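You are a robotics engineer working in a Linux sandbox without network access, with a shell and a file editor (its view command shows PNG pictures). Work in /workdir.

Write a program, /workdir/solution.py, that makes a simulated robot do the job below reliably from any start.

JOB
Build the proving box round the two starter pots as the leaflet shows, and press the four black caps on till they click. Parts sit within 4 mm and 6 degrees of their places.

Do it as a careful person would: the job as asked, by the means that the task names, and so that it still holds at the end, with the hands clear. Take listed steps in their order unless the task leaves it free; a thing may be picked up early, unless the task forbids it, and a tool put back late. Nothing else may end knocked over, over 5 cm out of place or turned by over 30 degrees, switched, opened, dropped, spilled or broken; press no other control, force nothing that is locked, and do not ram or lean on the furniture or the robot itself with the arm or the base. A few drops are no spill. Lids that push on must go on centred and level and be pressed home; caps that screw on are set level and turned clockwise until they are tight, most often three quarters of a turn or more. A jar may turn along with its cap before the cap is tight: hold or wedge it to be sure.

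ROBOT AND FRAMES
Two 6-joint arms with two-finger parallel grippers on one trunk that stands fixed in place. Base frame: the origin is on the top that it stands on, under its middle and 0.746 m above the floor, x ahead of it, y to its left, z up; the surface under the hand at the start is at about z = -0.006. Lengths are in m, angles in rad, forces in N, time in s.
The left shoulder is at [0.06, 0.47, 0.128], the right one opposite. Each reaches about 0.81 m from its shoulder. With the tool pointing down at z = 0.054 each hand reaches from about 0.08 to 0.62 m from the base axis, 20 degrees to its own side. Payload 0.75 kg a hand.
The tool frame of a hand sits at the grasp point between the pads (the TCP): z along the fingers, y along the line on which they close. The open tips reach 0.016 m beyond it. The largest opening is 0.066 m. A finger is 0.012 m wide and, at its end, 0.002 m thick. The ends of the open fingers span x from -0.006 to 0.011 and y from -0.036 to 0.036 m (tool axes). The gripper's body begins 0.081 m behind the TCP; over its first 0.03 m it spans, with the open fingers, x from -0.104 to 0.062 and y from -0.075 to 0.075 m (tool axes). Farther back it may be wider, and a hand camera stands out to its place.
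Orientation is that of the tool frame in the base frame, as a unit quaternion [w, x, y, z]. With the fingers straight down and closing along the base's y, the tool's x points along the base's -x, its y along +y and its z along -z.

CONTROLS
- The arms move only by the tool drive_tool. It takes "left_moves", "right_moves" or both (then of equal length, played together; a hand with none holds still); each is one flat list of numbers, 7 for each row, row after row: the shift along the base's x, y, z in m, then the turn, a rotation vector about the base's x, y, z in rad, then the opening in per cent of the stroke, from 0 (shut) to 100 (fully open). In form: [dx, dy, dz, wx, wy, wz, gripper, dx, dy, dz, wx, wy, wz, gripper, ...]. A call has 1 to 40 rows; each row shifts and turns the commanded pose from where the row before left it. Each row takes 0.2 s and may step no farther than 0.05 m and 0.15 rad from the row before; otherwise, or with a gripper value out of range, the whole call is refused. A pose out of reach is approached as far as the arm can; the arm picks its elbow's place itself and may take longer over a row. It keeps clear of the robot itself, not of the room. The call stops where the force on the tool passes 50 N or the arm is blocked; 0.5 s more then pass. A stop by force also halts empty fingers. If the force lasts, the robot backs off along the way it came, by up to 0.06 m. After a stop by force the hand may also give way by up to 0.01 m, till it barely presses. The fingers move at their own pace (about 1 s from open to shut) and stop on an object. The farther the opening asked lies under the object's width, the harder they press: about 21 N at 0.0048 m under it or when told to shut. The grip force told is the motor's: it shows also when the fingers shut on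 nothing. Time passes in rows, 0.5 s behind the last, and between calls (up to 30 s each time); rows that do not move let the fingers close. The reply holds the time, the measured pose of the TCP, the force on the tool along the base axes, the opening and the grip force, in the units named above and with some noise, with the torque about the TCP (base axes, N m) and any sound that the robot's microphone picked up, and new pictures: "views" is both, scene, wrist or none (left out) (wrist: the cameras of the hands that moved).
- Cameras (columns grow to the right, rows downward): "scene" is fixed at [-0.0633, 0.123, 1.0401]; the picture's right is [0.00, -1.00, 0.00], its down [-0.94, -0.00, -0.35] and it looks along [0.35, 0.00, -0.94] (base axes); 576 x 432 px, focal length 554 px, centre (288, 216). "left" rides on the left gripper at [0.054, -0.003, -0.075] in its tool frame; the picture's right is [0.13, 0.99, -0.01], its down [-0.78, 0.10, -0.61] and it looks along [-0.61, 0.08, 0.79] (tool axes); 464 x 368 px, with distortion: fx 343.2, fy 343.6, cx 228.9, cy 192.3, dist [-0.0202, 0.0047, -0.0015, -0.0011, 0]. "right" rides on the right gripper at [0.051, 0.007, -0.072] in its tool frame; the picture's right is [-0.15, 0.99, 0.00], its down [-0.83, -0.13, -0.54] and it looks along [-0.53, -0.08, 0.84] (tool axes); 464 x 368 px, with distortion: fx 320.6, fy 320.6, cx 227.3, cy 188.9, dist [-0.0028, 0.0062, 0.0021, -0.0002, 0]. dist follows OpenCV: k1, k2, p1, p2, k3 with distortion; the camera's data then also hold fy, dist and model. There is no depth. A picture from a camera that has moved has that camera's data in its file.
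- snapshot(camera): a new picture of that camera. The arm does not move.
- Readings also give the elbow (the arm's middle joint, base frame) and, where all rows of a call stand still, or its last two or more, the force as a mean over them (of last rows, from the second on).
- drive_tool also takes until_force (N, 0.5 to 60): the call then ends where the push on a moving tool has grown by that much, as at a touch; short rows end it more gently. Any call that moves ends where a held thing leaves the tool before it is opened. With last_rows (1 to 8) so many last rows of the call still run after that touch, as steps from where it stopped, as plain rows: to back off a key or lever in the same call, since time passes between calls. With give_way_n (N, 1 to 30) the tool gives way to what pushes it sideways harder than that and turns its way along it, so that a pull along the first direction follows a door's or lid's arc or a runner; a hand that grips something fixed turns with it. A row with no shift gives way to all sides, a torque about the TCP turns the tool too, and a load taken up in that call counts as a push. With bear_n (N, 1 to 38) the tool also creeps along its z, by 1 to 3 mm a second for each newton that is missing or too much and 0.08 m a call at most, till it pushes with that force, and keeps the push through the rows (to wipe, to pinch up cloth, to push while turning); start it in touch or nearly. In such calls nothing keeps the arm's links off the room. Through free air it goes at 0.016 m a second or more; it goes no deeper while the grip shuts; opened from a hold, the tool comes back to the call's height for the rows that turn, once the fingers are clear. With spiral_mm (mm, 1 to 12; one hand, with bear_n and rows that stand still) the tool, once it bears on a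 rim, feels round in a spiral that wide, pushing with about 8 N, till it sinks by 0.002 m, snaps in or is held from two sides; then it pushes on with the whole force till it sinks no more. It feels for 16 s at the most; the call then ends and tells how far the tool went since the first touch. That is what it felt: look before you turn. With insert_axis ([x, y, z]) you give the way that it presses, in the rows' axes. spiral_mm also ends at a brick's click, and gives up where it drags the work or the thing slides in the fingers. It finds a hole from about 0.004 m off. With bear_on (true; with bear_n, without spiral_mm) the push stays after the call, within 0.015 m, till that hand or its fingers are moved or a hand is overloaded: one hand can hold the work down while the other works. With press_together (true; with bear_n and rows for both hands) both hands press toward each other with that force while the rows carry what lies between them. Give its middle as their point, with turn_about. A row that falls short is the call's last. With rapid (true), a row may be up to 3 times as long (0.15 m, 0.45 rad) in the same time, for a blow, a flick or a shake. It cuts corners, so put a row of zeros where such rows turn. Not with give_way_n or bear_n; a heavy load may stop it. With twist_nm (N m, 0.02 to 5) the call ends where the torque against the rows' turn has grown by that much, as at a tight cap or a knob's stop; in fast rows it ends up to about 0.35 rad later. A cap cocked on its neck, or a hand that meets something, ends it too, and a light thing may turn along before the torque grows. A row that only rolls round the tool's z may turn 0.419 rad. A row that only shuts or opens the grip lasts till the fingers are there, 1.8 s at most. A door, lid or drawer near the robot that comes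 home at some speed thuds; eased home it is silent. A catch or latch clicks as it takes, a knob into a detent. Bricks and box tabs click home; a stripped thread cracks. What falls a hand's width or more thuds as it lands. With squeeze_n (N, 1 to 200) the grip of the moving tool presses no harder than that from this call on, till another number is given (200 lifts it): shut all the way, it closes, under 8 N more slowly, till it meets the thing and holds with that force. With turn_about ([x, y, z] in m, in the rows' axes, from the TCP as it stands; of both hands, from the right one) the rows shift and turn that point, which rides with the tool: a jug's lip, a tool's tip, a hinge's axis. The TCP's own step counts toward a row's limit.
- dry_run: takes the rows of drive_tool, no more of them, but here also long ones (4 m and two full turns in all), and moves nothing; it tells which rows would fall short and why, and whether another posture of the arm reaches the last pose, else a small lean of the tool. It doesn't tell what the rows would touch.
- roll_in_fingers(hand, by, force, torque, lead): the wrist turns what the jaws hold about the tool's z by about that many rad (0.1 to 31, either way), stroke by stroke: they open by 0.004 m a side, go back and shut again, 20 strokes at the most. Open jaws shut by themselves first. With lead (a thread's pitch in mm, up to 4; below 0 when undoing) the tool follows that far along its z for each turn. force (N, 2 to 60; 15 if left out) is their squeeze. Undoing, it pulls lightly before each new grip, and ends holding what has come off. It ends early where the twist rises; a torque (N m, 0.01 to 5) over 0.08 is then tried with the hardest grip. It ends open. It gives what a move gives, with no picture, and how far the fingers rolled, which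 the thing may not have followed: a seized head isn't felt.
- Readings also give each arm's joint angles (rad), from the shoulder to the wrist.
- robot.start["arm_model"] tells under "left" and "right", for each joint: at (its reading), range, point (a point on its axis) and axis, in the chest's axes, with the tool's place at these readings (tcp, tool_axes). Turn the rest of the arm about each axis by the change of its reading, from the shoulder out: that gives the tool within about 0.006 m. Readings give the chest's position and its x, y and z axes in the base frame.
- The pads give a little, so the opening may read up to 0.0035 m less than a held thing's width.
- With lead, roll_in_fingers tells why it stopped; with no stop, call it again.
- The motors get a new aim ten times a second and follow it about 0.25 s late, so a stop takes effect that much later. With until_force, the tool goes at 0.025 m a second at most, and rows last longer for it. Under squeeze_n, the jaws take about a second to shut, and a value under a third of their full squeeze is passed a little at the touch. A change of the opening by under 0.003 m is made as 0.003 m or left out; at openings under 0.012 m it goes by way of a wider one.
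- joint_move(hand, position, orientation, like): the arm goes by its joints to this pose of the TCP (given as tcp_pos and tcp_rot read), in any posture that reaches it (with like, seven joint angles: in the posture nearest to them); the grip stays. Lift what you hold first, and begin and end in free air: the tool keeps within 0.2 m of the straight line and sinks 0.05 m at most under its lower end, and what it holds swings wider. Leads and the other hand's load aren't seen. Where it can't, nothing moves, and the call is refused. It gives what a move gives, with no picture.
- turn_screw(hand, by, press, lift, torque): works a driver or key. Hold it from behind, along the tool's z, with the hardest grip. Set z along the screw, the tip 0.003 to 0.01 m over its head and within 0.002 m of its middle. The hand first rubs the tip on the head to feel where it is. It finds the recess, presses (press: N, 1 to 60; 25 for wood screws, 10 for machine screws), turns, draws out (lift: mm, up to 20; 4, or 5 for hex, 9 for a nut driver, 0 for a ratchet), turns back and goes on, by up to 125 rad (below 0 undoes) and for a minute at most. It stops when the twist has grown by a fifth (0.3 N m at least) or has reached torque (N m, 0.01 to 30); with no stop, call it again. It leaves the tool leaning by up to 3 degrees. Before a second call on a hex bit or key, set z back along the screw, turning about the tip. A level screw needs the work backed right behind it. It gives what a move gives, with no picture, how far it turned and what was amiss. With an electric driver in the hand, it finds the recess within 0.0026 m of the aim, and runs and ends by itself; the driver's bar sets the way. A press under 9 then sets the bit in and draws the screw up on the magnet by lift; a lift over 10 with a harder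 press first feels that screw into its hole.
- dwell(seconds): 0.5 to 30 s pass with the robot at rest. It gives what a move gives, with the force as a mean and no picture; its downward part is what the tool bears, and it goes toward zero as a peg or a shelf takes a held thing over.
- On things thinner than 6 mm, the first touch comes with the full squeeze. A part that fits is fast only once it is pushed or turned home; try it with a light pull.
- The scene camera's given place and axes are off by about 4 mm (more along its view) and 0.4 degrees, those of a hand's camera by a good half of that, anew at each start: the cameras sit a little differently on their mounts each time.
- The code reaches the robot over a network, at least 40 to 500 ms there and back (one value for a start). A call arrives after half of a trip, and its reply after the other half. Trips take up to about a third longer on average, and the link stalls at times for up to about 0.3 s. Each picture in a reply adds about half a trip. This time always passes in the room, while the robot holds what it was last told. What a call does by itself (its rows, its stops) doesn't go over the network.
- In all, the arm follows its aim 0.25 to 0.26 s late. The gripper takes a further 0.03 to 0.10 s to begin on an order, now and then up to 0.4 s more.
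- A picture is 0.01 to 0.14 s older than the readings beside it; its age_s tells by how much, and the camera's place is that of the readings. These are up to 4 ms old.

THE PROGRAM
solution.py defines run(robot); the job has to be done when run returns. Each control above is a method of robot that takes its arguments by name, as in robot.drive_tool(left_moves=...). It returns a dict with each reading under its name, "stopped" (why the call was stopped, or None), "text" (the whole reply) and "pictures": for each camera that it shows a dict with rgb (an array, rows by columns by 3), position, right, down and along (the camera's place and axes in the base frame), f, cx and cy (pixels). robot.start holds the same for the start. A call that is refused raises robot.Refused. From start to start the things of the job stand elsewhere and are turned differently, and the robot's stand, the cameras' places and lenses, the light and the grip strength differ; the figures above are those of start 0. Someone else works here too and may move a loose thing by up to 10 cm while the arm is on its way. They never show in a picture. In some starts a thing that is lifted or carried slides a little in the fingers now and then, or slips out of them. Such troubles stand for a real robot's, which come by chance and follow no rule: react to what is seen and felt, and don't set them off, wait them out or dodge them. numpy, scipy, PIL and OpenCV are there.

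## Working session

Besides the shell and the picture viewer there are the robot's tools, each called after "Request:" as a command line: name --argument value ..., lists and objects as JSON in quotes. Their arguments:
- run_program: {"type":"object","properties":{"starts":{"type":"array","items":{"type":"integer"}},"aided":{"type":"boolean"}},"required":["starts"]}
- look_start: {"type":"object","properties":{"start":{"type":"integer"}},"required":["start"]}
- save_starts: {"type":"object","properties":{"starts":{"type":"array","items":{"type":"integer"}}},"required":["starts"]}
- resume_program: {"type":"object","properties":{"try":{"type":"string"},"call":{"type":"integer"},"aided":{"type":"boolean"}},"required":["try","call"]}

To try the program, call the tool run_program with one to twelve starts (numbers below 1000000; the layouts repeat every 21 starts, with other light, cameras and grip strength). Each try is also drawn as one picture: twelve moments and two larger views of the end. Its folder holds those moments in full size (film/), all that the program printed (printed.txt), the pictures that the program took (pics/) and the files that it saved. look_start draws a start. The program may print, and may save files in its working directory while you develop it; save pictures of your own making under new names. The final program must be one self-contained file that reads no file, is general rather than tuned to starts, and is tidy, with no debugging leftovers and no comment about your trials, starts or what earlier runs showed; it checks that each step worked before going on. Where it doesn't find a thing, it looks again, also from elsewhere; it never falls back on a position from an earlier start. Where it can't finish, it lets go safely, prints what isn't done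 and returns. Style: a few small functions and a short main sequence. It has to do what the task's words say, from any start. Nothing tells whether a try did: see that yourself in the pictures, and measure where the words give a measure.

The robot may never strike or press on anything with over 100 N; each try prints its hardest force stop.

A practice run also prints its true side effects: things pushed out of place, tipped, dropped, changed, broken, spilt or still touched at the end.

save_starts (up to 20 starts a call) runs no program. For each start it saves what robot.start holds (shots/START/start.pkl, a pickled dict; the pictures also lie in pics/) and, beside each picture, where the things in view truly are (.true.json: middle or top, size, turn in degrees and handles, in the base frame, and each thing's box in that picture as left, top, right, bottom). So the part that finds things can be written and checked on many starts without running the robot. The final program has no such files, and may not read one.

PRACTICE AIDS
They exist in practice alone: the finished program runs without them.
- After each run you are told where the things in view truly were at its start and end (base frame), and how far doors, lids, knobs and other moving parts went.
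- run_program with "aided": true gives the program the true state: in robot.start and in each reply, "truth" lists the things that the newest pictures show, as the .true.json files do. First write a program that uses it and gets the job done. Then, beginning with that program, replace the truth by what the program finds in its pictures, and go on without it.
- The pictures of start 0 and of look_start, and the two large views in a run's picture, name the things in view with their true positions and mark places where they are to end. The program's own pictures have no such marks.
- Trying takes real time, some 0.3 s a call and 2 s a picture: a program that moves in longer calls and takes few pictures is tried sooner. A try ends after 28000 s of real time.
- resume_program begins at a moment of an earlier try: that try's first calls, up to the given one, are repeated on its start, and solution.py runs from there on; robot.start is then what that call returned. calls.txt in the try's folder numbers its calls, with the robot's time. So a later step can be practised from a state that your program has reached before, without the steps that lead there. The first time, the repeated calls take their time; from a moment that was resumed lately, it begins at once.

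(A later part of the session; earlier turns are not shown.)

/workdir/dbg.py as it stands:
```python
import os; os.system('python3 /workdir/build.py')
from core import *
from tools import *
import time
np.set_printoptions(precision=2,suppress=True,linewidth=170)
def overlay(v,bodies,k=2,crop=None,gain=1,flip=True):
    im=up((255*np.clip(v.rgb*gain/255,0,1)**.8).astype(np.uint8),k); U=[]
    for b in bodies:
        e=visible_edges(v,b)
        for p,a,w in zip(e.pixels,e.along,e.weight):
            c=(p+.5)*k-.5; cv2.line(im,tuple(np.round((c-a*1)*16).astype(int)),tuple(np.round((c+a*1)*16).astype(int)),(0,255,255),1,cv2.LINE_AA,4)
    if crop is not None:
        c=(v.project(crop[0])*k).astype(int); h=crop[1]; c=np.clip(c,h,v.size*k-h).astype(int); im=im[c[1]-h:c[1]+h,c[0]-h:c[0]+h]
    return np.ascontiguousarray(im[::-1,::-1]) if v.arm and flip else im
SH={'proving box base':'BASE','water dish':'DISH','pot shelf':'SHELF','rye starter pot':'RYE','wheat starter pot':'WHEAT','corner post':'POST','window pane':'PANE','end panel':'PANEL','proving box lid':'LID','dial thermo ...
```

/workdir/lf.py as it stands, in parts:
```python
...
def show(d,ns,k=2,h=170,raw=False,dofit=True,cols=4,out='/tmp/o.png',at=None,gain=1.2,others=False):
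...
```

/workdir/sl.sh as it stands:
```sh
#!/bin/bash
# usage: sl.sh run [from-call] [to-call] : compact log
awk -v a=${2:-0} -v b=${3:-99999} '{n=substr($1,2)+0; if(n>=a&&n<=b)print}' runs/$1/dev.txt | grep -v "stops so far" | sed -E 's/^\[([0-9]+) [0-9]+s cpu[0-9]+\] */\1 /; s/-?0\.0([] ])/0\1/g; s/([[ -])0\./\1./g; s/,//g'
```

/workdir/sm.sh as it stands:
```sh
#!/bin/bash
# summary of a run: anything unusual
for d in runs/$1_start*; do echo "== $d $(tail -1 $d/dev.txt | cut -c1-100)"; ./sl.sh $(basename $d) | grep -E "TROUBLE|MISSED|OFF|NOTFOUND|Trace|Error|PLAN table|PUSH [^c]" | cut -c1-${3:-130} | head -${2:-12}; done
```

Request:
run_program --starts '[44,48,61,41,36,49,29,60,63,31]'

```text
start 44: the program ran to its end; ended at 1681 s after 701 calls; force stops 0; side effects: none; picture: runs/020_start44/film.png
truly, at the start (base frame, m): proving box base middle [0.335, -0.087, 0.015], turned -84.0 degrees; water dish middle [0.137, 0.239, 0.013], turned 88.0 degrees; pot shelf middle [0.287, 0.26, 0.034], turned -84.0 degrees; rye starter pot middle [0.209, 0.094, 0.04], turned -84.0 degrees; wheat starter pot middle [0.304, 0.104, 0.04], turned -84.0 degrees; corner post middle [0.304, -0.266, 0.078], turned -84.0 degrees; corner post middle [0.312, -0.339, 0.078], turned 6.0 degrees; corner post middle [0.32, -0.412, 0.078], turned -84.0 degrees; corner post middle [0.328, -0.484, 0.078], turned -174.0 degrees; window pane middle [0.448, -0.309, 0.059], turned -84.0 degrees; end panel middle [0.374, -0.279, 0.059], turned -84.0 degrees; window pane middle [0.512, -0.302, 0.059], turned -84.0 degrees; end panel middle [0.388, -0.413, 0.059], turned -84.0 degrees; proving box lid middle [0.409, 0.208, 0.025], turned -85.0 degrees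; dial thermometer middle [0.56, -0.46, 0.025], turned -143.0 degrees; post cap middle [0.233, -0.274, 0.016], turned -84.0 degrees
truly, at the end (base frame, m): proving box base middle [0.335, -0.087, 0.015], turned -84.0 degrees; pot shelf middle [0.336, -0.087, 0.055], turned -84.0 degrees; corner post middle [0.272, -0.001, 0.083], turned -84.0 degrees; corner post middle [0.291, -0.183, 0.083], turned 6.0 degrees; corner post middle [0.378, 0.01, 0.083], turned -174.0 degrees; window pane middle [0.281, -0.092, 0.081], turned -84.0 degrees; end panel middle [0.325, 0.004, 0.081], turned 7.0 degrees; proving box lid middle [0.335, -0.086, 0.152], turned -84.0 degrees; dial thermometer middle [0.367, -0.083, 0.127], turned -147.0 degrees; post cap middle [0.378, 0.01, 0.152], turned -128.0 degrees; post cap middle [0.291, -0.183, 0.152], turned -50.0 degrees; post cap middle [0.272, -0.001, 0.152], turned 113.0 degrees; post cap middle [0.398, -0.172, 0.152], turned 13.0 degrees; washing-up liquid middle [0.285, -0.651, 0.109], turned -145.0 degrees; furniture polish can middle [0.546, 0.435, 0.104], turned 67.0 degrees; pane board middle [0.38, -0.368, 0.02], turned -84.0 degrees
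The box is built and its four caps are pressed on.

start 48: the program ran to its end; ended at 1964 s after 854 calls; force stops 0; side effects: none; picture: runs/020_start48/film.png
truly, at the start (base frame, m): proving box base middle [0.349, -0.02, 0.015], turned -85.0 degrees; water dish middle [0.192, 0.332, 0.017], turned -178.0 degrees; pot shelf middle [0.31, 0.326, 0.033], turned -85.0 degrees; rye starter pot middle [0.231, 0.166, 0.039], turned -85.0 degrees; wheat starter pot middle [0.323, 0.174, 0.039], turned -85.0 degrees; corner post middle [0.323, -0.211, 0.071], turned -85.0 degrees; corner post middle [0.328, -0.276, 0.071], turned 5.0 degrees; corner post middle [0.333, -0.34, 0.071], turned -85.0 degrees; corner post middle [0.328, -0.425, 0.071], turned -2.0 degrees; window pane middle [0.449, -0.252, 0.054], turned -85.0 degrees; end panel middle [0.384, -0.224, 0.054], turned -85.0 degrees; window pane middle [0.506, -0.247, 0.054], turned -85.0 degrees; end panel middle [0.394, -0.343, 0.054], turned -85.0 degrees; proving box lid middle [0.427, 0.272, 0.025], turned -87.0 degrees; dial thermometer middle [0.442, -0.4, 0.024], turned 13.0 degrees; post cap middle [0.259, -0.216, 0.016], turned -85.0 degrees
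truly, at the end (base frame, m): proving box base middle [0.349, -0.02, 0.015], turned -85.0 degrees; pot shelf middle [0.35, -0.021, 0.051], turned -85.0 degrees; corner post middle [0.295, 0.057, 0.075], turned -85.0 degrees; corner post middle [0.308, -0.105, 0.075], turned 4.0 degrees; corner post middle [0.39, 0.065, 0.075], turned -175.0 degrees; end panel middle [0.355, -0.101, 0.073], turned -175.0 degrees; window pane middle [0.302, -0.024, 0.073], turned 95.0 degrees; end panel middle [0.342, 0.06, 0.073], turned 4.0 degrees; proving box lid middle [0.35, -0.02, 0.137], turned -85.0 degrees; dial thermometer middle [0.378, -0.018, 0.115], turned -171.0 degrees; post cap middle [0.403, -0.097, 0.137], turned -79.0 degrees; post cap middle [0.308, -0.105, 0.137], turned -72.0 degrees; post cap middle [0.295, 0.057, 0.137], turned 78.0 degrees; post cap middle [0.39, 0.065, 0.137], turned 25.0 degrees; washing-up liquid middle [0.527, -0.558, 0.111], turned 176.0 degrees; pane board middle [0.388, -0.303, 0.019], turned -85.0 degrees
The box is built and its four caps are pressed on.

start 61: the program ran to its end; ended at 2148 s after 939 calls; force stops 0; side effects: none; picture: runs/020_start61/film.png
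truly, at the start (base frame, m): proving box base middle [0.341, 0.024, 0.013], turned -98.0 degrees; water dish middle [0.279, 0.394, 0.015], turned 90.0 degrees; pot shelf middle [0.379, 0.367, 0.031], turned -98.0 degrees; rye starter pot middle [0.264, 0.236, 0.036], turned -98.0 degrees; wheat starter pot middle [0.358, 0.222, 0.036], turned -98.0 degrees; corner post middle [0.272, -0.156, 0.069], turned -98.0 degrees; corner post middle [0.263, -0.22, 0.069], turned -8.0 degrees; corner post middle [0.253, -0.284, 0.069], turned -98.0 degrees; corner post middle [0.266, -0.341, 0.069], turned 180.0 degrees; window pane middle [0.386, -0.225, 0.052], turned -98.0 degrees; end panel middle [0.329, -0.183, 0.052], turned -98.0 degrees; window pane middle [0.442, -0.233, 0.052], turned -98.0 degrees; end panel middle [0.312, -0.301, 0.052], turned -98.0 degrees; proving box lid middle [0.481, 0.288, 0.023], turned -97.0 degrees; dial thermometer middle [0.439, -0.37, 0.022], turned 17.0 degrees; post cap middle [0.209, -0.147, 0.014], turned -98.0 degrees
truly, at the end (base frame, m): proving box base middle [0.341, 0.024, 0.013], turned -98.0 degrees; pot shelf middle [0.341, 0.024, 0.049], turned -98.0 degrees; corner post middle [0.399, 0.097, 0.073], turned 172.0 degrees; corner post middle [0.305, 0.111, 0.073], turned -98.0 degrees; corner post middle [0.282, -0.05, 0.073], turned -8.0 degrees; window pane middle [0.293, 0.03, 0.071], turned -98.0 degrees; end panel middle [0.352, 0.104, 0.071], turned -8.0 degrees; end panel middle [0.329, -0.056, 0.071], turned 172.0 degrees; proving box lid middle [0.34, 0.024, 0.134], turned -98.0 degrees; dial thermometer middle [0.368, 0.02, 0.112], turned 176.0 degrees; post cap middle [0.376, -0.063, 0.134], turned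 -132.0 degrees; post cap middle [0.305, 0.111, 0.134], turned 13.0 degrees; post cap middle [0.282, -0.05, 0.134], turned -57.0 degrees; post cap middle [0.399, 0.097, 0.134], turned -77.0 degrees; lid board middle [0.396, 0.304, 0.002], turned -98.0 degrees; pane board middle [0.314, -0.261, 0.017], turned -98.0 degrees
The box is built and its four caps are pressed on.

start 41: the program ran to its end; ended at 1734 s after 829 calls; force stops 0; side effects: none; picture: runs/020_start41/film.png
truly, at the start (base frame, m): proving box base middle [0.372, 0.116, 0.011], turned -97.0 degrees; water dish middle [0.309, 0.481, 0.012], turned 55.0 degrees; pot shelf middle [0.404, 0.461, 0.029], turned -97.0 degrees; rye starter pot middle [0.288, 0.328, 0.035], turned -97.0 degrees; wheat starter pot middle [0.514, 0.221, 0.03], turned 155.0 degrees; corner post middle [0.305, -0.059, 0.071], turned -97.0 degrees; corner post middle [0.296, -0.127, 0.071], turned -7.0 degrees; corner post middle [0.288, -0.195, 0.071], turned -97.0 degrees; corner post middle [0.279, -0.262, 0.071], turned 77.0 degrees; window pane middle [0.426, -0.129, 0.052], turned -97.0 degrees; end panel middle [0.366, -0.086, 0.052], turned -97.0 degrees; window pane middle [0.486, -0.136, 0.052], turned -97.0 degrees; end panel middle [0.35, -0.211, 0.052], turned -97.0 degrees; proving box lid middle [0.514, 0.386, 0.021], turned 83.0 degrees; dial thermometer middle [0.407, -0.316, 0.02], turned -147.0 degrees; post cap middle [0.238, -0.051, 0.012], turned -97.0 degrees
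truly, at the end (base frame, m): proving box base middle [0.372, 0.116, 0.011], turned -97.0 degrees; pot shelf middle [0.372, 0.115, 0.049], turned -97.0 degrees; corner post middle [0.433, 0.195, 0.075], turned 173.0 degrees; corner post middle [0.333, 0.207, 0.075], turned -97.0 degrees; corner post middle [0.312, 0.038, 0.075], turned -6.0 degrees; end panel middle [0.383, 0.201, 0.073], turned -7.0 degrees; window pane middle [0.322, 0.123, 0.073], turned -97.0 degrees; proving box lid middle [0.372, 0.117, 0.139], turned -97.0 degrees; dial thermometer middle [0.402, 0.114, 0.116], turned 126.0 degrees; post cap middle [0.333, 0.207, 0.139], turned -53.0 degrees; post cap middle [0.433, 0.195, 0.139], turned -14.0 degrees; post cap middle [0.411, 0.026, 0.139], turned 75.0 degrees; post cap middle [0.312, 0.038, 0.139], turned -104.0 degrees; lid board middle [0.422, 0.397, -0.001], turned -97.0 degrees; pane board middle [0.352, -0.168, 0.016], turned -97.0 degrees
The box is built and its four caps are pressed on.

start 36: the program ran to its end; ended at 1955 s after 780 calls; force stops 0; side effects: none; picture: runs/020_start36/film.png
truly, at the start (base frame, m): proving box base middle [0.343, 0.122, 0.014], turned -103.0 degrees; water dish middle [0.293, 0.527, 0.015], turned -90.0 degrees; pot shelf middle [0.414, 0.463, 0.031], turned -103.0 degrees; rye starter pot middle [0.293, 0.335, 0.037], turned -103.0 degrees; wheat starter pot middle [0.379, 0.315, 0.037], turned -103.0 degrees; corner post middle [0.258, -0.05, 0.071], turned -103.0 degrees; corner post middle [0.243, -0.114, 0.071], turned -13.0 degrees; corner post middle [0.228, -0.177, 0.071], turned -103.0 degrees; window pane middle [0.366, -0.129, 0.053], turned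 -103.0 degrees; end panel middle [0.313, -0.082, 0.053], turned -103.0 degrees; window pane middle [0.422, -0.142, 0.053], turned -103.0 degrees; end panel middle [0.286, -0.199, 0.053], turned -103.0 degrees; proving box lid middle [0.505, 0.377, 0.024], turned 77.0 degrees; dial thermometer middle [0.417, -0.294, 0.023], turned -71.0 degrees; post cap middle [0.196, -0.035, 0.015], turned -103.0 degrees; post cap middle [0.122, -0.236, 0.015], turned 2.0 degrees
truly, at the end (base frame, m): proving box base middle [0.343, 0.122, 0.014], turned -103.0 degrees; water dish middle [0.343, 0.121, 0.034], turned 77.0 degrees; pot shelf middle [0.342, 0.121, 0.05], turned -103.0 degrees; rye starter pot middle [0.352, 0.157, 0.079], turned -104.0 degrees; wheat starter pot middle [0.335, 0.086, 0.079], turned -103.0 degrees; corner post middle [0.408, 0.191, 0.074], turned 167.0 degrees; corner post middle [0.315, 0.213, 0.074], turned -103.0 degrees; corner post middle [0.277, 0.054, 0.074], turned -14.0 degrees; corner post middle [0.371, 0.032, 0.074], turned 77.0 degrees; window pane middle [0.39, 0.111, 0.073], turned -103.0 degrees; end panel middle [0.361, 0.202, 0.073], turned -13.0 degrees; window pane middle [0.297, 0.133, 0.073], turned -103.0 degrees; end panel middle [0.324, 0.043, 0.073], turned -13.0 degrees; proving box lid middle [0.343, 0.123, 0.136], turned -103.0 degrees; dial thermometer middle [0.371, 0.116, 0.114], turned 137.0 degrees; post cap middle [0.315, 0.213, 0.136], turned -40.0 degrees
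The box is built and its four caps are pressed on.

start 49: the program ran to its end; ended at 1752 s after 696 calls; force stops 0; side effects: none; picture: runs/020_start49/film.png
truly, at the start (base frame, m): proving box base middle [0.338, -0.129, 0.013], turned -79.0 degrees; water dish middle [0.105, 0.209, 0.012], turned -123.0 degrees; pot shelf middle [0.263, 0.203, 0.03], turned -79.0 degrees; rye starter pot middle [0.193, 0.053, 0.036], turned -79.0 degrees; wheat starter pot middle [0.288, 0.071, 0.036], turned -79.0 degrees; corner post middle [0.329, -0.319, 0.071], turned -79.0 degrees; corner post middle [0.342, -0.385, 0.071], turned 11.0 degrees; corner post middle [0.354, -0.45, 0.071], turned -79.0 degrees; corner post middle [0.367, -0.516, 0.071], turned -86.0 degrees; window pane middle [0.463, -0.347, 0.053], turned -79.0 degrees; end panel middle [0.394, -0.325, 0.053], turned -79.0 degrees; window pane middle [0.521, -0.336, 0.053], turned -79.0 degrees; end panel middle [0.417, -0.446, 0.053], turned -79.0 degrees; proving box lid middle [0.388, 0.171, 0.022], turned 101.0 degrees; dial thermometer middle [0.43, -0.534, 0.022], turned -134.0 degrees; post cap middle [0.264, -0.331, 0.014], turned -79.0 degrees
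truly, at the end (base frame, m): proving box base middle [0.338, -0.129, 0.013], turned -79.0 degrees; pot shelf middle [0.338, -0.13, 0.05], turned 101.0 degrees; corner post middle [0.37, -0.038, 0.075], turned -170.0 degrees; corner post middle [0.401, -0.203, 0.075], turned 101.0 degrees; corner post middle [0.305, -0.221, 0.075], turned 11.0 degrees; corner post middle [0.273, -0.056, 0.075], turned -79.0 degrees; end panel middle [0.353, -0.212, 0.073], turned -169.0 degrees; window pane middle [0.289, -0.139, 0.073], turned -79.0 degrees; end panel middle [0.321, -0.047, 0.073], turned 11.0 degrees; proving box lid middle [0.337, -0.129, 0.138], turned -79.0 degrees; dial thermometer middle [0.366, -0.123, 0.116], turned -119.0 degrees; post cap middle [0.305, -0.221, 0.138], turned -113.0 degrees; post cap middle [0.37, -0.038, 0.138], turned -104.0 degrees; post cap middle [0.401, -0.203, 0.138], turned 2.0 degrees; post cap middle [0.273, -0.056, 0.138], turned 110.0 degrees; pane board middle [0.406, -0.406, 0.017], turned -79.0 degrees
The box is built and its four caps are pressed on.

start 29: the program ran to its end; ended at 1979 s after 749 calls; force stops 0; side effects: none; picture: runs/020_start29/film.png
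truly, at the start (base frame, m): proving box base middle [0.329, -0.096, 0.008], turned -77.0 degrees; water dish middle [0.072, 0.225, 0.005], turned 82.0 degrees; pot shelf middle [0.241, 0.24, 0.025], turned -77.0 degrees; rye starter pot middle [0.182, 0.071, 0.031], turned -77.0 degrees; wheat starter pot middle [0.275, 0.093, 0.031], turned -77.0 degrees; corner post middle [0.331, -0.291, 0.063], turned -77.0 degrees; corner post middle [0.346, -0.352, 0.063], turned 13.0 degrees; corner post middle [0.36, -0.414, 0.063], turned -77.0 degrees; corner post middle [0.374, -0.476, 0.063], turned -167.0 degrees; window pane middle [0.46, -0.313, 0.047], turned -77.0 degrees; end panel middle [0.393, -0.295, 0.047], turned -77.0 degrees; window pane middle [0.514, -0.301, 0.047], turned -77.0 degrees; end panel middle [0.419, -0.409, 0.047], turned -77.0 degrees; proving box lid middle [0.364, 0.214, 0.018], turned 102.0 degrees; dial thermometer middle [0.618, -0.478, 0.018], turned 37.0 degrees; post cap middle [0.27, -0.304, 0.009], turned -77.0 degrees
truly, at the end (base frame, m): proving box base middle [0.329, -0.096, 0.008], turned -77.0 degrees; pot shelf middle [0.33, -0.095, 0.043], turned 103.0 degrees; corner post middle [0.301, -0.184, 0.067], turned 13.0 degrees; corner post middle [0.392, -0.164, 0.067], turned 103.0 degrees; corner post middle [0.266, -0.03, 0.067], turned -77.0 degrees; corner post middle [0.357, -0.009, 0.067], turned -167.0 degrees; end panel middle [0.311, -0.019, 0.065], turned -168.0 degrees; window pane middle [0.284, -0.108, 0.065], turned -77.0 degrees; end panel middle [0.346, -0.174, 0.065], turned 13.0 degrees; proving box lid middle [0.329, -0.096, 0.127], turned -77.0 degrees; dial thermometer middle [0.356, -0.09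, 0.106], turned 52.0 degrees; post cap middle [0.301, -0.184, 0.127], turned -4.0 degrees; post cap middle [0.266, -0.03, 0.127], turned -130.0 degrees; post cap middle [0.357, -0.009, 0.127], turned -133.0 degrees; post cap middle [0.392, -0.164, 0.127], turned 85.0 degrees; pane board middle [0.407, -0.371, 0.012], turned -77.0 degrees
The box is built and its four caps are pressed on.

start 60: the program ran to its end; ended at 1783 s after 813 calls; force stops 0; side effects: none; picture: runs/020_start60/film.png
truly, at the start (base frame, m): proving box base middle [0.343, -0.005, 0.008], turned -84.0 degrees; water dish middle [0.15, 0.317, 0.006], turned -148.0 degrees; pot shelf middle [0.301, 0.34, 0.025], turned -84.0 degrees; rye starter pot middle [0.229, 0.18, 0.031], turned -84.0 degrees; wheat starter pot middle [0.316, 0.188, 0.031], turned -84.0 degrees; corner post middle [0.32, -0.196, 0.065], turned -84.0 degrees; corner post middle [0.326, -0.261, 0.065], turned 6.0 degrees; corner post middle [0.333, -0.326, 0.065], turned -84.0 degrees; corner post middle [0.339, -0.391, 0.065], turned -174.0 degrees; window pane middle [0.447, -0.235, 0.048], turned -84.0 degrees; end panel middle [0.382, -0.208, 0.048], turned -84.0 degrees; window pane middle [0.505, -0.229, 0.048], turned -84.0 degrees; end panel middle [0.394, -0.327, 0.048], turned -84.0 degrees; proving box lid middle [0.412, 0.288, 0.017], turned 96.0 degrees; dial thermometer middle [0.496, -0.501, 0.018], turned 89.0 degrees; post cap middle [0.256, -0.202, 0.009], turned -84.0 degrees
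truly, at the end (base frame, m): proving box base middle [0.343, -0.005, 0.008], turned -84.0 degrees; pot shelf middle [0.344, -0.005, 0.045], turned -84.0 degrees; corner post middle [0.304, -0.091, 0.069], turned 6.0 degrees; corner post middle [0.383, 0.081, 0.069], turned -174.0 degrees; corner post middle [0.288, 0.071, 0.069], turned -85.0 degrees; window pane middle [0.295, -0.01, 0.067], turned 96.0 degrees; end panel middle [0.335, 0.076, 0.067], turned 6.0 degrees; proving box lid middle [0.343, -0.006, 0.131], turned -84.0 degrees; dial thermometer middle [0.371, -0.004, 0.109], turned -26.0 degrees; post cap middle [0.288, 0.071, 0.131], turned -118.0 degrees; post cap middle [0.383, 0.081, 0.131], turned -127.0 degrees; post cap middle [0.399, -0.081, 0.132], turned 146.0 degrees; post cap middle [0.304, -0.092, 0.131], turned -156.0 degrees; lid board middle [0.33, 0.28, -0.004], turned -84.0 degrees; pane board middle [0.387, -0.287, 0.013], turned -84.0 degrees; furniture polish can middle [0.662, -0.446, 0.099], turned -149.0 degrees
The box is built and its four caps are pressed on.

start 63: the program ran to its end; ended at 1986 s after 772 calls; force stops 0; side effects: none; picture: runs/020_start63/film.png
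truly, at the start (base frame, m): proving box base middle [0.35, 0.163, 0.012], turned -100.0 degrees; water dish middle [0.289, 0.513, 0.013], turned -146.0 degrees; pot shelf middle [0.397, 0.497, 0.03], turned -100.0 degrees; rye starter pot middle [0.279, 0.368, 0.036], turned -100.0 degrees; wheat starter pot middle [0.371, 0.351, 0.036], turned -100.0 degrees; corner post middle [0.273, -0.006, 0.073], turned -100.0 degrees; corner post middle [0.261, -0.075, 0.073], turned -10.0 degrees; corner post middle [0.249, -0.144, 0.073], turned -100.0 degrees; corner post middle [0.243, -0.188, 0.073], turned 171.0 degrees; window pane middle [0.394, -0.083, 0.054], turned -100.0 degrees; end panel middle [0.334, -0.036, 0.054], turned -100.0 degrees; window pane middle [0.455, -0.094, 0.054], turned -100.0 degrees; end panel middle [0.312, -0.163, 0.054], turned -100.0 degrees; proving box lid middle [0.498, 0.416, 0.022], turned 80.0 degrees; dial thermometer middle [0.373, -0.245, 0.021], turned -144.0 degrees; post cap middle [0.205, 0.006, 0.013], turned -100.0 degrees
truly, at the end (base frame, m): proving box base middle [0.35, 0.163, 0.012], turned -100.0 degrees; water dish middle [0.351, 0.163, 0.034], turned 80.0 degrees; pot shelf middle [0.351, 0.163, 0.051], turned -100.0 degrees; rye starter pot middle [0.358, 0.2, 0.082], turned -99.0 degrees; wheat starter pot middle [0.345, 0.124, 0.082], turned -102.0 degrees; corner post middle [0.416, 0.241, 0.077], turned 170.0 degrees; corner post middle [0.314, 0.258, 0.077], turned -100.0 degrees; corner post middle [0.284, 0.086, 0.077], turned -10.0 degrees; end panel middle [0.365, 0.249, 0.075], turned -10.0 degrees; window pane middle [0.299, 0.172, 0.075], turned -100.0 degrees; end panel middle [0.335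, 0.077, 0.075], turned -9.0 degrees; proving box lid middle [0.349, 0.163, 0.144], turned -100.0 degrees; dial thermometer middle [0.379, 0.157, 0.12], turned -164.0 degrees; post cap middle [0.314, 0.258, 0.144], turned -43.0 degrees; post cap middle [0.416, 0.241, 0.144], turned -29.0 degrees; post cap middle [0.284, 0.086, 0.144], turned 111.0 degrees
The box is built and its four caps are pressed on.

start 31: the program ran to its end; ended at 1790 s after 780 calls; force stops 0; side effects: none; picture: runs/020_start31/film.png
truly, at the start (base frame, m): proving box base middle [0.338, 0.07, 0.013], turned -103.0 degrees; water dish middle [0.317, 0.458, 0.013], turned 73.0 degrees; pot shelf middle [0.405, 0.412, 0.031], turned -103.0 degrees; rye starter pot middle [0.279, 0.285, 0.037], turned -103.0 degrees; wheat starter pot middle [0.371, 0.264, 0.037], turned -103.0 degrees; corner post middle [0.251, -0.091, 0.075], turned -103.0 degrees; corner post middle [0.235, -0.161, 0.075], turned -13.0 degrees; corner post middle [0.219, -0.232, 0.075], turned -103.0 degrees; corner post middle [0.203, -0.303, 0.075], turned 167.0 degrees; window pane middle [0.372, -0.177, 0.056], turned -103.0 degrees; end panel middle [0.313, -0.126, 0.056], turned -103.0 degrees; window pane middle [0.434, -0.191, 0.056], turned -103.0 degrees; end panel middle [0.283, -0.255, 0.056], turned -103.0 degrees; proving box lid middle [0.511, 0.338, 0.022], turned 76.0 degrees; dial thermometer middle [0.432, -0.331, 0.022], turned -43.0 degrees; post cap middle [0.182, -0.075, 0.014], turned -103.0 degrees
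truly, at the end (base frame, m): proving box base middle [0.338, 0.07, 0.013], turned -103.0 degrees; corner post middle [0.41, 0.147, 0.08], turned 167.0 degrees; corner post middle [0.306, 0.171, 0.08], turned -103.0 degrees; corner post middle [0.266, -0.006, 0.08], turned -13.0 degrees; window pane middle [0.286, 0.082, 0.077], turned -103.0 degrees; proving box lid middle [0.338, 0.07, 0.148], turned -103.0 degrees; dial thermometer middle [0.37, 0.063, 0.124], turned -136.0 degrees; post cap middle [0.41, 0.147, 0.148], turned -41.0 degrees; post cap middle [0.37, -0.03, 0.148], turned -145.0 degrees; post cap middle [0.306, 0.171, 0.148], turned 149.0 degrees; post cap middle [0.266, -0.006, 0.148], turned 124.0 degrees; washing-up liquid middle [0.25, 0.654, 0.106], turned 69.0 degrees; lid board middle [0.416, 0.345, -0.001], turned -103.0 degrees; pane board middle [0.289, -0.211, 0.017], turned -103.0 degrees
The box is built and its four caps are pressed on.
```

```bash
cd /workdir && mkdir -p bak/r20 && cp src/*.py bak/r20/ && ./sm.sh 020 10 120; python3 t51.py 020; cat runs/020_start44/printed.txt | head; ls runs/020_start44
```

```text
== runs/020_start29 [749 1978s cpu175] END []
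102 FINAL water dish OFF [5.0 -4.4 7.2][3.1 -4.0 -.2] doubt .53
688 PLAN table right 1.55 lean 142 [611.9 -483.8 40.2]
== runs/020_start31 [780 1790s cpu139] END []
85 MISSED [2.0 1.1 2.6][.1 -.3 .3]
93 MISSED [.9 1.1 2.9][.1 -.8 0]
103 MISSED [.1 1.4 3.5][.3 -.5 -.2]
446 MISSED [-.7 1.6 104.1][.4 .2 0]
== runs/020_start36 [780 1954s cpu174] END []
148 TROUBLE it is not where it was @ lose<check_on<approach<pick<move
405 TROUBLE it slipped out of the fingers @ lose<heed<send<follow<glide
711 PLAN table right .02 lean 90 [443.5 -285.7 21.9]
== runs/020_start41 [829 1734s cpu128] END []
382 MISSED [.6 .2 98.9][.4 0 -.1]
462 MISSED [-.1 -.1 94.0][-.5 -.3 .2]
472 MISSED [-2.8 -.5 97.4][-.1 .9 .7]
500 MISSED [-1.3 1.0 96.0][.2 1.3 -.4]
627 TROUBLE something is in the fingers' way @ pick<move<fill<persist
== runs/020_start44 [701 1681s cpu118] END []
493 TROUBLE it is not where it was @ lose<check_on<approach<pick<move
== runs/020_start48 [854 1964s cpu165] END []
91 MISSED [1.3 1.6 3.2][.8 .4 .1]
210 MISSED [2.1 .9 2.0][0 -.5 0]
803 PLAN table right .18 lean 105 [437.6 -372.6 26.6]
== runs/020_start49 [696 1752s cpu128] END []
438 PLAN table left .01 lean 0 [389.2 168.1 4.7]
== runs/020_start60 [813 1783s cpu167] END []
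99 MISSED [.7 1.2 3.0][-.2 -.3 -.1]
109 MISSED [.4 1.2 3.0][.6 0 -.2]
135 MISSED [2.5 -.1 3.3][1.1 -.5 -.2]
152 MISSED [2.5 2.8 4.0][1.3 -.3 -.4]
159 MISSED [2.3 -.6 2.7][-.3 .1 -.4]
166 MISSED [4.3 -.2 2.8][.2 -.7 -.1]
176 MISSED [2.3 .7 2.2][.4 -.4 .1]
182 MISSED [2.4 .4 2.4][.8 -.3 -.4]
182 TROUBLE it does not go in @ place<move<fill<persist
273 MISSED [1.0 -.2 3.3][-.1 -.5 0]
== runs/020_start61 [939 2148s cpu160] END []
74 TROUBLE it slipped out of the fingers @ lose<heed<send<follow<glide
106 MISSED [1.7 .8 2.1][-.2 0 .2]
132 MISSED [1.2 -.4 2.8][-1.2 -1.6 .1]
156 FINAL water dish OFF [1.9 .5 1.6][1.2 -2.1 0] doubt .17
292 MISSED [-2.6 -.2 15.3][-.1 .7 .1]
401 MISSED [-6.6 1.3 15.5][-.3 1.4 -.6]
579 FINAL front pane OFF [-1.9 .3 7.8][.2 .3 -.3] doubt .46
579 PUSH front pane
601 FINAL front pane OFF [-1.6 .4 6.2][.9 .7 -.7] doubt .59
== runs/020_start63 [772 1986s cpu139] END []
433 TROUBLE it sits badly in the fingers @ bring_over<place<move<fill
435 TROUBLE it sits badly in the fingers @ bring_over<place<move<fill
453 MISSED [-1.1 -4.9 5.8][-.4 .5 .2]
599 TROUBLE it is not where it was @ lose<check_on<approach<pick<move
('cap', 0) 40 0
('end panel', 0) 20 1
('end panel', 1) 1 0
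('lid', 0) 10 0
('pane', 0) 22 3
('pane', 1) 5 2
('post', 0) 40 2
('post', 1) 2 0
('pot', 0) 20 2
('pot', 1) 2 0
('pot shelf', 0) 10 0
('table', 0) 5 0
('thermometer', 0) 10 0
('water dish', 0) 12 4
('water dish', 1) 14 10
end panel n settle [ 2.  2.  6. 10.]
   0 0.3 8 1
   0.3 0.5 9 0
   0.5 0.7 4 0
   0.7 0.9 0 0
   0.9 1.2 0 0
   1.2 9 0 0
  lean 0 10 8 0
  lean 10 25 3 0
  lean 25 40 4 0
  lean 40 90 6 1
  along 0 0.3 8 1
  along 0.3 0.6 8 0
  along 0.6 0.9 5 0
  along 0.9 9 0 0
[('020_start41', 0)]
pane n settle [ 2.5  6.   9.  17.2]
   0 0.3 9 1
   0.3 0.5 8 1
   0.5 0.7 4 1
   0.7 0.9 3 0
   0.9 1.2 1 0
   1.2 9 2 2
  lean 0 10 5 0
  lean 10 25 8 0
  lean 25 40 7 1
  lean 40 90 7 4
  along 0 0.3 13 1
  along 0.3 0.6 12 2
  along 0.6 0.9 1 1
  along 0.9 9 1 1
[('020_start31', 0), ('020_start41', 0), ('020_start63', 0)]
The box is built and its four caps are pressed on.
calls.pkl
calls.txt
dev.txt
film
film.png
fits
pics
printed.txt
solution.py
```

View /workdir/runs/020_start60/film.png

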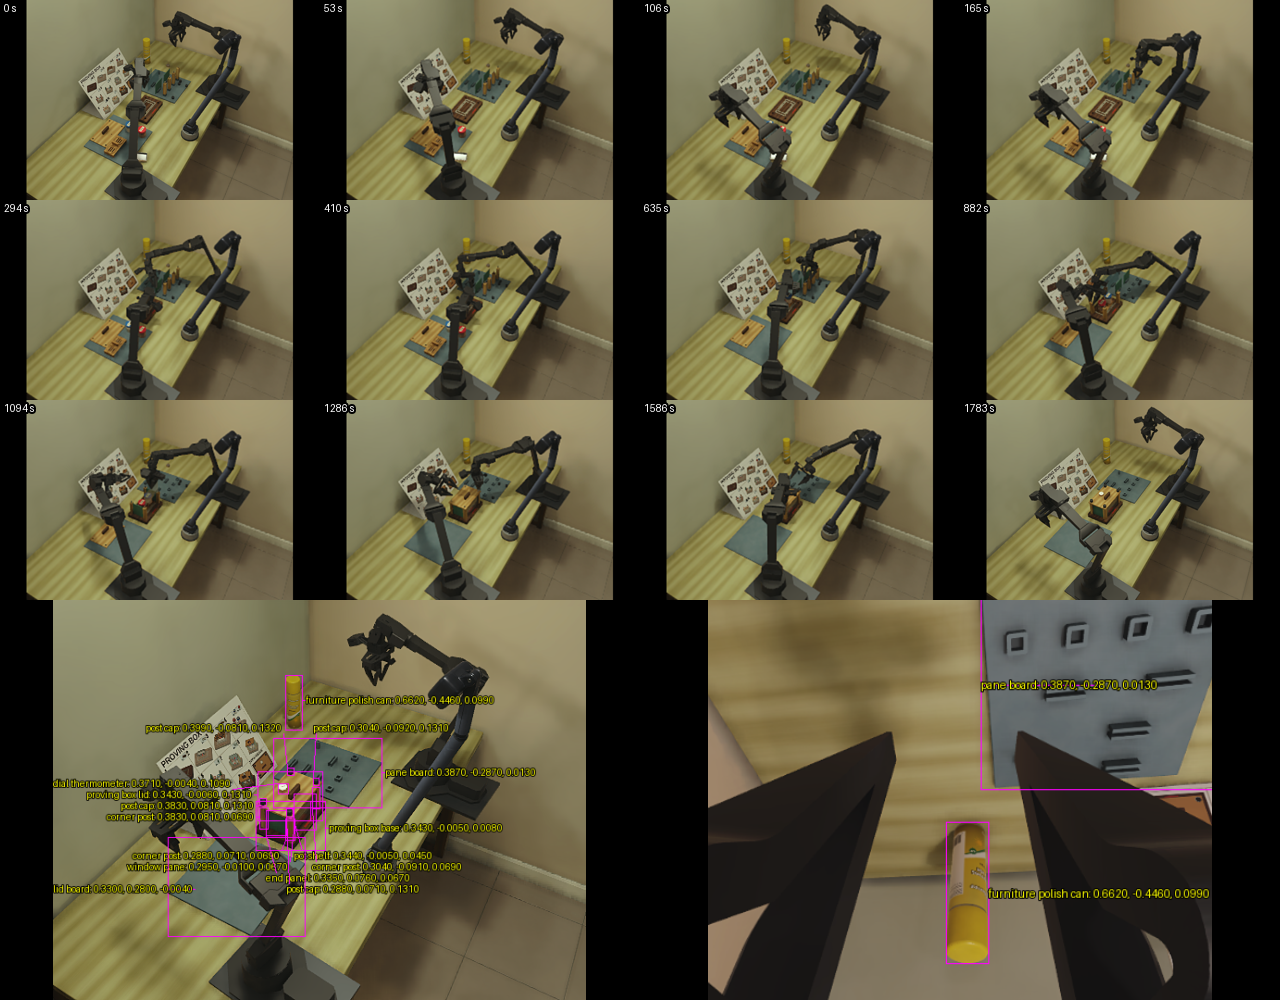

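```bash
cd /workdir && ./sl.sh 020_start60 60 215 | cut -c1-125 | grep -v "BASE" | head -90
```

```text
68 FOUND LEAFLET  [63 33 32 15] [606.1 18.8 123.9]t3
68 FOUND LID  [66 25 24 18] [412.7 288.6 -.5]t1
68 FOUND SHELF  [71 24 16 9] [300.5 341.4 16.6]t0
68 FOUND RYE  [67 24 13 12] [228.7 179.7 50.7]t0
68 FOUND WHEAT  [61 15 14 12] [315.7 188.3 50.6]t0
68 FOUND DISH  [59 37 29 22] [149.0 317.7 -7.8]t6
68 FOUND PANEL  [68 63 38 33] [393.1 -330.9 45.5]t2 [381.8 -211.0 44.4]t2
68 FOUND POST  [66 63 59 55 18 15 8] [338.1 -394.4 60.2]t0 [331.8 -329.0 60.5]t0 [325.7 -263.9 60.1]t0 [319.1 -198.1 60.1]t0
68 FOUND PANE  [60 46 34 34 24] [505.9 -232.5 43.1]t2 [447.4 -238.5 45.1]t3
68 FOUND CAP  [81 79 77 73 29] [241.3 -367.4 6.0]t1 [254.4 -204.8 6.6]t1 [296.9 -354.9 7.2]t1 [305.5 -386.4 6.4]t1
68 FOUND THERMOMETER  [68 29 28] [496.0 -506.5 -7.0]t180
68 FOUND TUBE  [57] [491.1 -372.6 11.4]t2
68 PLAN water dish left 1.15 lean 15 [149.0 318.1 -8.8]
70 fit#1 DISH l ok 58/95/3+ 69/108/2+ [.4 -1.1 .1] [4.1 1.0 .5]
70 colour .68
71 settle [2.4 .6 -.6] -> [2.4 .6 -.6] 0
76 settle [1.4 -1.3 2.9] -> [1.1 -1.3 2.5] 4
77 picked gap 2.3 of 1.5
79 fit#2 DISH l ok 49/57/2+ 50/55/2 51/57/1 [.1 -.8 -.7] [-3.4 -1.4 1.2]
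81 watch True [167 -20 217] doubt .83
83 fit#4 DISH lr ok 53/164/5+ 55/163/3 54/162/2 [-.2 .3 3.1] [.3 -1.7 .2]
83 over water dish early 0
86 fit#6 DISH lr ok 59/162/3+ 62/167/3 61/166/1 [.3 .2 .3] [.2 1.1 0]
86 lined doubt .19
98 settle [-1.5 .9 2.4] -> [.3 -.2 2.5] 12
98 hover [.2 .2 6.4][-.5 -.3 .1]
99 dipped [.7 1.2 3.0][-.2 -.3 -.1] F[.5 -2.4 8.9] g2.1
99 MISSED [.7 1.2 3.0][-.2 -.3 -.1]
102 fit#8 DISH lr ok 58/160/2+ 61/154/2 60/169/1 [-.5 0 .5] [.1 .7 -.2]
103 watch True [179 -124 219] doubt .18
104 fit#10 DISH r ok 72/90/3+ 74/90/1 74/90/1 [.2 0 0] [.2 -1.0 0]
104 lined doubt .21
108 settle [0 1.5 2.8] -> [.5 -1.1 3.9] 4
108 hover [1.2 .4 7.8][.3 -.2 -.2]
109 dipped [.4 1.2 3.0][.6 0 -.2] F[.3 -1.8 7.5] g2.1
109 MISSED [.4 1.2 3.0][.6 0 -.2]
112 fit#12 DISH lr ok 63/148/2+ 68/145/2 68/140/1 [.5 .1 -.1] [.2 -.7 0]
113 watch True [193 73 196] doubt .19
114 fit#14 DISH r ok 67/90/2+ 69/90/2 69/90/1 [-.1 0 .2] [.1 -.4 -.1]
114 lined doubt .20
134 settle [-1.3 1.8 3.5] -> [.5 -1.3 4.9] 20
134 hover [1.4 .2 8.7][1.2 -.5 .1]
135 dipped [2.5 -.1 3.3][1.1 -.5 -.2] F[1.3 -1.1 2.7] g2.1
135 MISSED [2.5 -.1 3.3][1.1 -.5 -.2]
138 fit#16 DISH lr ok 66/141/2+ 68/140/2 67/140/1 [.1 .1 .2] [.1 -.5 -.2]
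139 watch True [161 -47 253] doubt .19
140 fit#18 DISH r ok 72/95/2+ 73/95/2 74/95/1 [-.2 -.1 -.1] [.1 .2 -.1]
140 lined doubt .20
151 settle [-3.3 1.3 3.8] -> [.5 -.4 5.2] 11
151 hover [.8 1.4 9.0][.9 -.2 -.2]
152 dipped [2.5 2.8 4.0][1.3 -.3 -.4] F[-1.1 3.0 5.3] g2.1
152 MISSED [2.5 2.8 4.0][1.3 -.3 -.4]
155 fit#20 DISH lr ok 68/154/2+ 69/148/2 69/149/1 [-.2 0 -.6] [0 0 -.1]
156 watch True [190 -24 223] doubt .19
157 fit#22 DISH r ok 68/95/2+ 66/103/1 66/103/1 [-.1 0 .2] [0 .4 .1]
157 lined doubt .20
158 settle [.7 -2.2 4.9] -> [.1 -.8 5.1] 1
158 hover [-.1 -1.2 8.9][-.4 .3 -.1]
159 dipped [2.3 -.6 2.7][-.3 .1 -.4] F[1.1 -.4 3.2] g2.1
159 MISSED [2.3 -.6 2.7][-.3 .1 -.4]
162 fit#24 DISH lr ok 63/148/1+ 64/151/1 64/152/1 [.1 .1 .2] [0 -.2 0]
163 watch True [168 56 180] doubt .18
164 fit#26 DISH r ok 65/104/2+ 65/104/1 65/104/1 [-.1 -.1 .1] [0 -.3 -.1]
164 lined doubt .19
165 settle [1.6 -.6 5.0] -> [.4 -1.2 4.7] 1
165 hover [1.8 -.2 8.6][.3 -.4 0]
166 dipped [4.3 -.2 2.8][.2 -.7 -.1] F[.6 -1.8 1.8] g2.1
166 MISSED [4.3 -.2 2.8][.2 -.7 -.1]
169 fit#28 DISH lr ok 67/160/2+ 67/160/1 67/161/1 [.2 0 0] [0 -.5 -.2]
170 watch True [166 72 163] doubt .17
171 fit#30 DISH r ok 72/106/1+ 72/106/1 72/106/0 [0 0 -.1] [0 -.2 0]
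171 lined doubt .19
175 settle [-.2 -.9 5.1] -> [.5 -1.2 5.4] 4
175 hover [1.2 .7 9.3][.4 -.4 .3]
176 dipped [2.3 .7 2.2][.4 -.4 .1] F[-.1 -.2 2.3] g2.1
176 MISSED [2.3 .7 2.2][.4 -.4 .1]
179 fit#32 DISH lr ok 69/162/2+ 69/162/1 67/158/1 [0 0 -.1] [0 -.6 -.1]
180 watch True [212 -53 185] doubt .17
181 fit#34 DISH r ok 67/88/2+ 68/88/1 68/88/1 [.1 0 .1] [0 0 .1]
181 lined doubt .19
181 settle [0 -.4 4.4] -> [0 -.4 4.4] 0
181 hover [.8 -.1 8.2][.5 0 -.1]
182 dipped [2.4 .4 2.4][.8 -.3 -.4] F[1.7 -3.5 2.5] g2.1
182 MISSED [2.4 .4 2.4][.8 -.3 -.4]
182 TROUBLE it does not go in @ place<move<fill<persist
184 fit#35 DISH l ok 48/51/1+ 50/55/2 64/54/2+ [-3.6 -1.0 -1.7] [-2.4 10.6 -.2]
187 watch True [140 68 219] doubt .62
189 fit#37 DISH lr ok 45/165/4+ 68/169/5+ 66/160/2 [3.2 .8 1.7] [2.0 -10.6 0]
189 over water dish early 0
192 fit#39 DISH lr ok 67/159/2+ 67/159/2 67/159/2 [.2 0 .1] [.1 -.1 .1]
```

```bash
cd /workdir && cat lf.py | head -60; for s in 29 31 36 41 44 48 49 60 61 63; do echo $s $(awk '/PLAN pot shelf/{exit} /hover|dipped|slid|FINAL/' runs/020_start$s/dev.txt | tail -4 | sed 's/^\[[^]]*\] *//; s/F\[[^]]*\]//' ); done
```

```text
from dbg import *
import core
class Load(pickle.Unpickler):
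    def persistent_load(s,p):
        if p[0]=='shape': return SHAPES[p[1]]
        if p[0]=='grips': return HANDLING[SHAPES[p[1]]][3]
        if p[0]=='class': return getattr(core,p[1])
        if p[0]=='img': return cv2.imread(f'{s.d}/fits/i{p[1]}.png')
        if p[0] in('room','clutter'): return np.load(f'{s.d}/fits/{p[0]}.npy') if os.path.exists(f'{s.d}/fits/{p[0]}.npy') else np.ones(CELLS.shape[:3])
        if p[0]=='cov':
            c=np.zeros((p[1],p[1])); c[np.ix_(p[2],p[2])]=np.frombuffer(p[3]).reshape(len(p[2]),-1); return c
def lf(d,n):
    d=d if d[0]=='/' else '/workdir/runs/'+d; l=Load(open(f'{d}/fits/{n}.pkl','rb')); l.d=d; r=l.load()
    for v in r[0]: vars(v).pop('colours',0)
    for a in getattr(r[0][0],'ground',r[0][0]).world.arms: vars(a).setdefault('stops',[])
    w=a.world
    if hasattr(w,'room'): w.off_unknown,w.off_clutter,w.off_kit=w.room,np.ones(CELLS.shape[:3]),np.inf
    w.clutter=np.zeros(CELLS.shape[:3])
    return r
def show(d,ns,k=2,h=170,raw=False,dofit=True,cols=4,out='/tmp/o.png',at=None,gain=1.2,others=False):
    ims=[]
    for n in ns:
        dd,n=n if isinstance(n,tuple) else (d,n)
        V,B,a,kw=lf(dd,n)
        if dofit: core.track(V,B,*a,**kw)
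        for v in V:
            c=B.middle if at is None else apply(B.pose,np.array(at)*MM)
            im=overlay(v,[] if raw else [B]+[b for b in B.world.bodies if others and b.seat and b.shape in(POST,LID)],k,(c,h) if h else None,gain); cv2.putText(im,str(n),(3,14),0,.5,(255,255,0)); ims.append(im)
    save(grid(ims,cols),out)
def scene(d,ns,k=1.5,cols=3,shapes=None):
    ims=[]
    for n in ns:
        dd,n=n if isinstance(n,tuple) else (d,n)
        V,B,a,kw=lf(dd,n); core.track(V,B,*a,**kw)
        for v in V:
            im=overlay(v,[B]+[b for b in B.world.bodies if b is not B and b.shape in(shapes or (POST,LID,BASE))],2,None,1.2); im=cv2.resize(im,None,fx=k/2,fy=k/2,interpolation=cv2.INTER_AREA); cv2.putText(im,str(n),(3,14),0,.5,(255,255,0)); ims.append(im)
    save(grid(ims,cols),'/tmp/o.png')
29 hover [-0.6 0.9 9.1][-0.2 0.4 -0.1] dipped [0.4 0.2 0.1][-0.8 -0.3 -0.1] g47.6 slid [0.2 0.3 0.3][-0.1 -0.1 -0.1] g47.6 FINAL water dish ok [0.1 -0.4 -0.1][-0.7 -1.2 0.0] doubt 0.21
31 hover [0.9 0.5 8.6][0.4 -0.3 0.0] dipped [0.4 -0.2 -0.0][-0.0 0.0 -0.0] g54.7 slid [1.0 0.8 -0.2][0.3 -0.2 -0.1] g54.7 FINAL water dish ok [0.5 -0.7 -1.4][0.5 0.5 0.0] doubt 0.25
36 hover [0.8 0.8 7.2][0.2 -0.0 0.2] dipped [0.1 0.6 -0.4][-0.3 0.4 0.2] g49.1 slid [0.7 0.5 -0.4][-0.2 0.1 -0.2] g49.1 FINAL water dish ok [0.6 0.1 0.1][0.9 1.8 0.1] doubt 0.25
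41 hover [1.0 0.8 9.0][0.3 0.2 -0.3] dipped [0.4 -0.3 -0.8][-0.2 0.5 -0.2] g51.3 slid [0.4 -0.3 -0.2][0.1 -0.2 -0.3] g51.3 FINAL water dish ok [-0.4 -0.3 0.2][0.0 0.7 0.0] doubt 0.23
44 hover [0.3 0.0 9.5][-0.0 -0.6 -0.1] dipped [1.1 1.4 0.9][0.1 -0.4 0.0] g55.2 slid [1.2 1.6 0.7][0.4 -0.4 -0.1] g55.2 FINAL water dish ok [0.6 0.9 -0.8][-0.6 0.1 -0.0] doubt 0.26
48 hover [0.2 0.4 7.9][0.8 0.4 0.2] dipped [1.3 0.6 1.4][0.8 0.4 0.2] g48.5 slid [1.5 0.8 1.1][0.0 -0.3 0.0] g48.5 FINAL water dish ok [0.9 0.9 -0.2][1.0 -0.1 -0.2] doubt 0.27
49 hover [0.4 0.1 9.5][-0.3 -0.1 -0.1] dipped [1.0 0.2 -0.2][-0.2 0.0 -0.2] g49.9 slid [0.8 0.3 -0.1][0.1 -0.4 0.1] g49.9 FINAL water dish ok [0.7 0.1 -0.3][-0.5 -0.1 0.1] doubt 0.21
60 hover [1.1 0.6 9.2][0.1 -0.6 -0.2] dipped [2.3 1.4 1.6][0.3 -0.5 0.0] g2.1 slid [2.2 1.3 1.2][0.3 -0.5 -0.0] g2.1 FINAL water dish ok [2.6 0.7 1.1][0.2 -1.7 -0.6] doubt 0.21
61 hover [-0.2 0.2 6.6][0.1 0.1 -0.1] dipped [0.1 0.2 -0.4][0.1 0.1 -0.3] g48.6 slid [-0.8 0.1 -0.1][0.1 0.4 -0.0] g48.6 FINAL water dish ok [-0.5 -0.2 -0.3][0.5 -0.4 -0.2] doubt 0.22
63 hover [0.1 0.8 8.4][0.3 0.0 0.1] dipped [-0.3 -0.3 -0.2][-0.4 0.5 0.1] g52.9 slid [0.2 0.7 0.1][0.4 -0.3 0.1] g52.9 FINAL water dish ok [-0.2 0.3 0.4][-0.4 1.0 0.4] doubt 0.24
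```

```bash
cd /workdir && ./sl.sh 020_start60 192 225 | cut -c1-125 | head -18; python3 -c "
from lf import *
show('020_start60',[6,10,14,41,43],k=3,h=200,cols=4)"
```

```text
192 fit#38 BASE* lr ok 90/322/2+ [-.1 .1 0] [0 0 0]
192 fit#39 DISH lr ok 67/159/2+ 67/159/2 67/159/2 [.2 0 .1] [.1 -.1 .1]
192 lined doubt .20
194 settle [.2 1.1 5.6] -> [.7 -1.0 5.4] 2
194 hover [1.1 .6 9.2][.1 -.6 -.2]
195 dipped [2.3 1.4 1.6][.3 -.5 0] F[-.1 -1.3 3.7] g2.1
195 entered [2.3 1.4 1.6][.3 -.5 0]
196 slid [2.2 1.3 1.2][.3 -.5 0] F[2.2 -4.4 2.6] g2.1
201 fit#40 BASE* lr ok 89/444/2+ [0 0 0] [0 0 0]
201 fit#41 DISH lr ok 58/213/5+ 60/227/2 [1.0 -2.5 .9] [-1.7 -.3 -.6]
201 FINAL water dish ok [2.6 .7 1.1][.2 -1.7 -.6] doubt .21
201 PLAN pot shelf left .05 lean 8 [299.7 340.7 -.8]
204 fit#42 SHELF l ok 69/163/6+ 82/157/1+ [1.8 -1.3 1.9] [-.4 -.2 -.2]
204 colour .53
205 settle [1.7 .9 .8] -> [1.7 .9 .8] 0
206 settle [.2 -.3 1.4] -> [.2 -.3 1.4] 0
207 picked gap 41.2 of 42.4
209 fit#43 SHELF l ok 65/139/2+ 65/139/1 65/139/1 [-.1 .6 1.8] [-.6 .5 .2]
```

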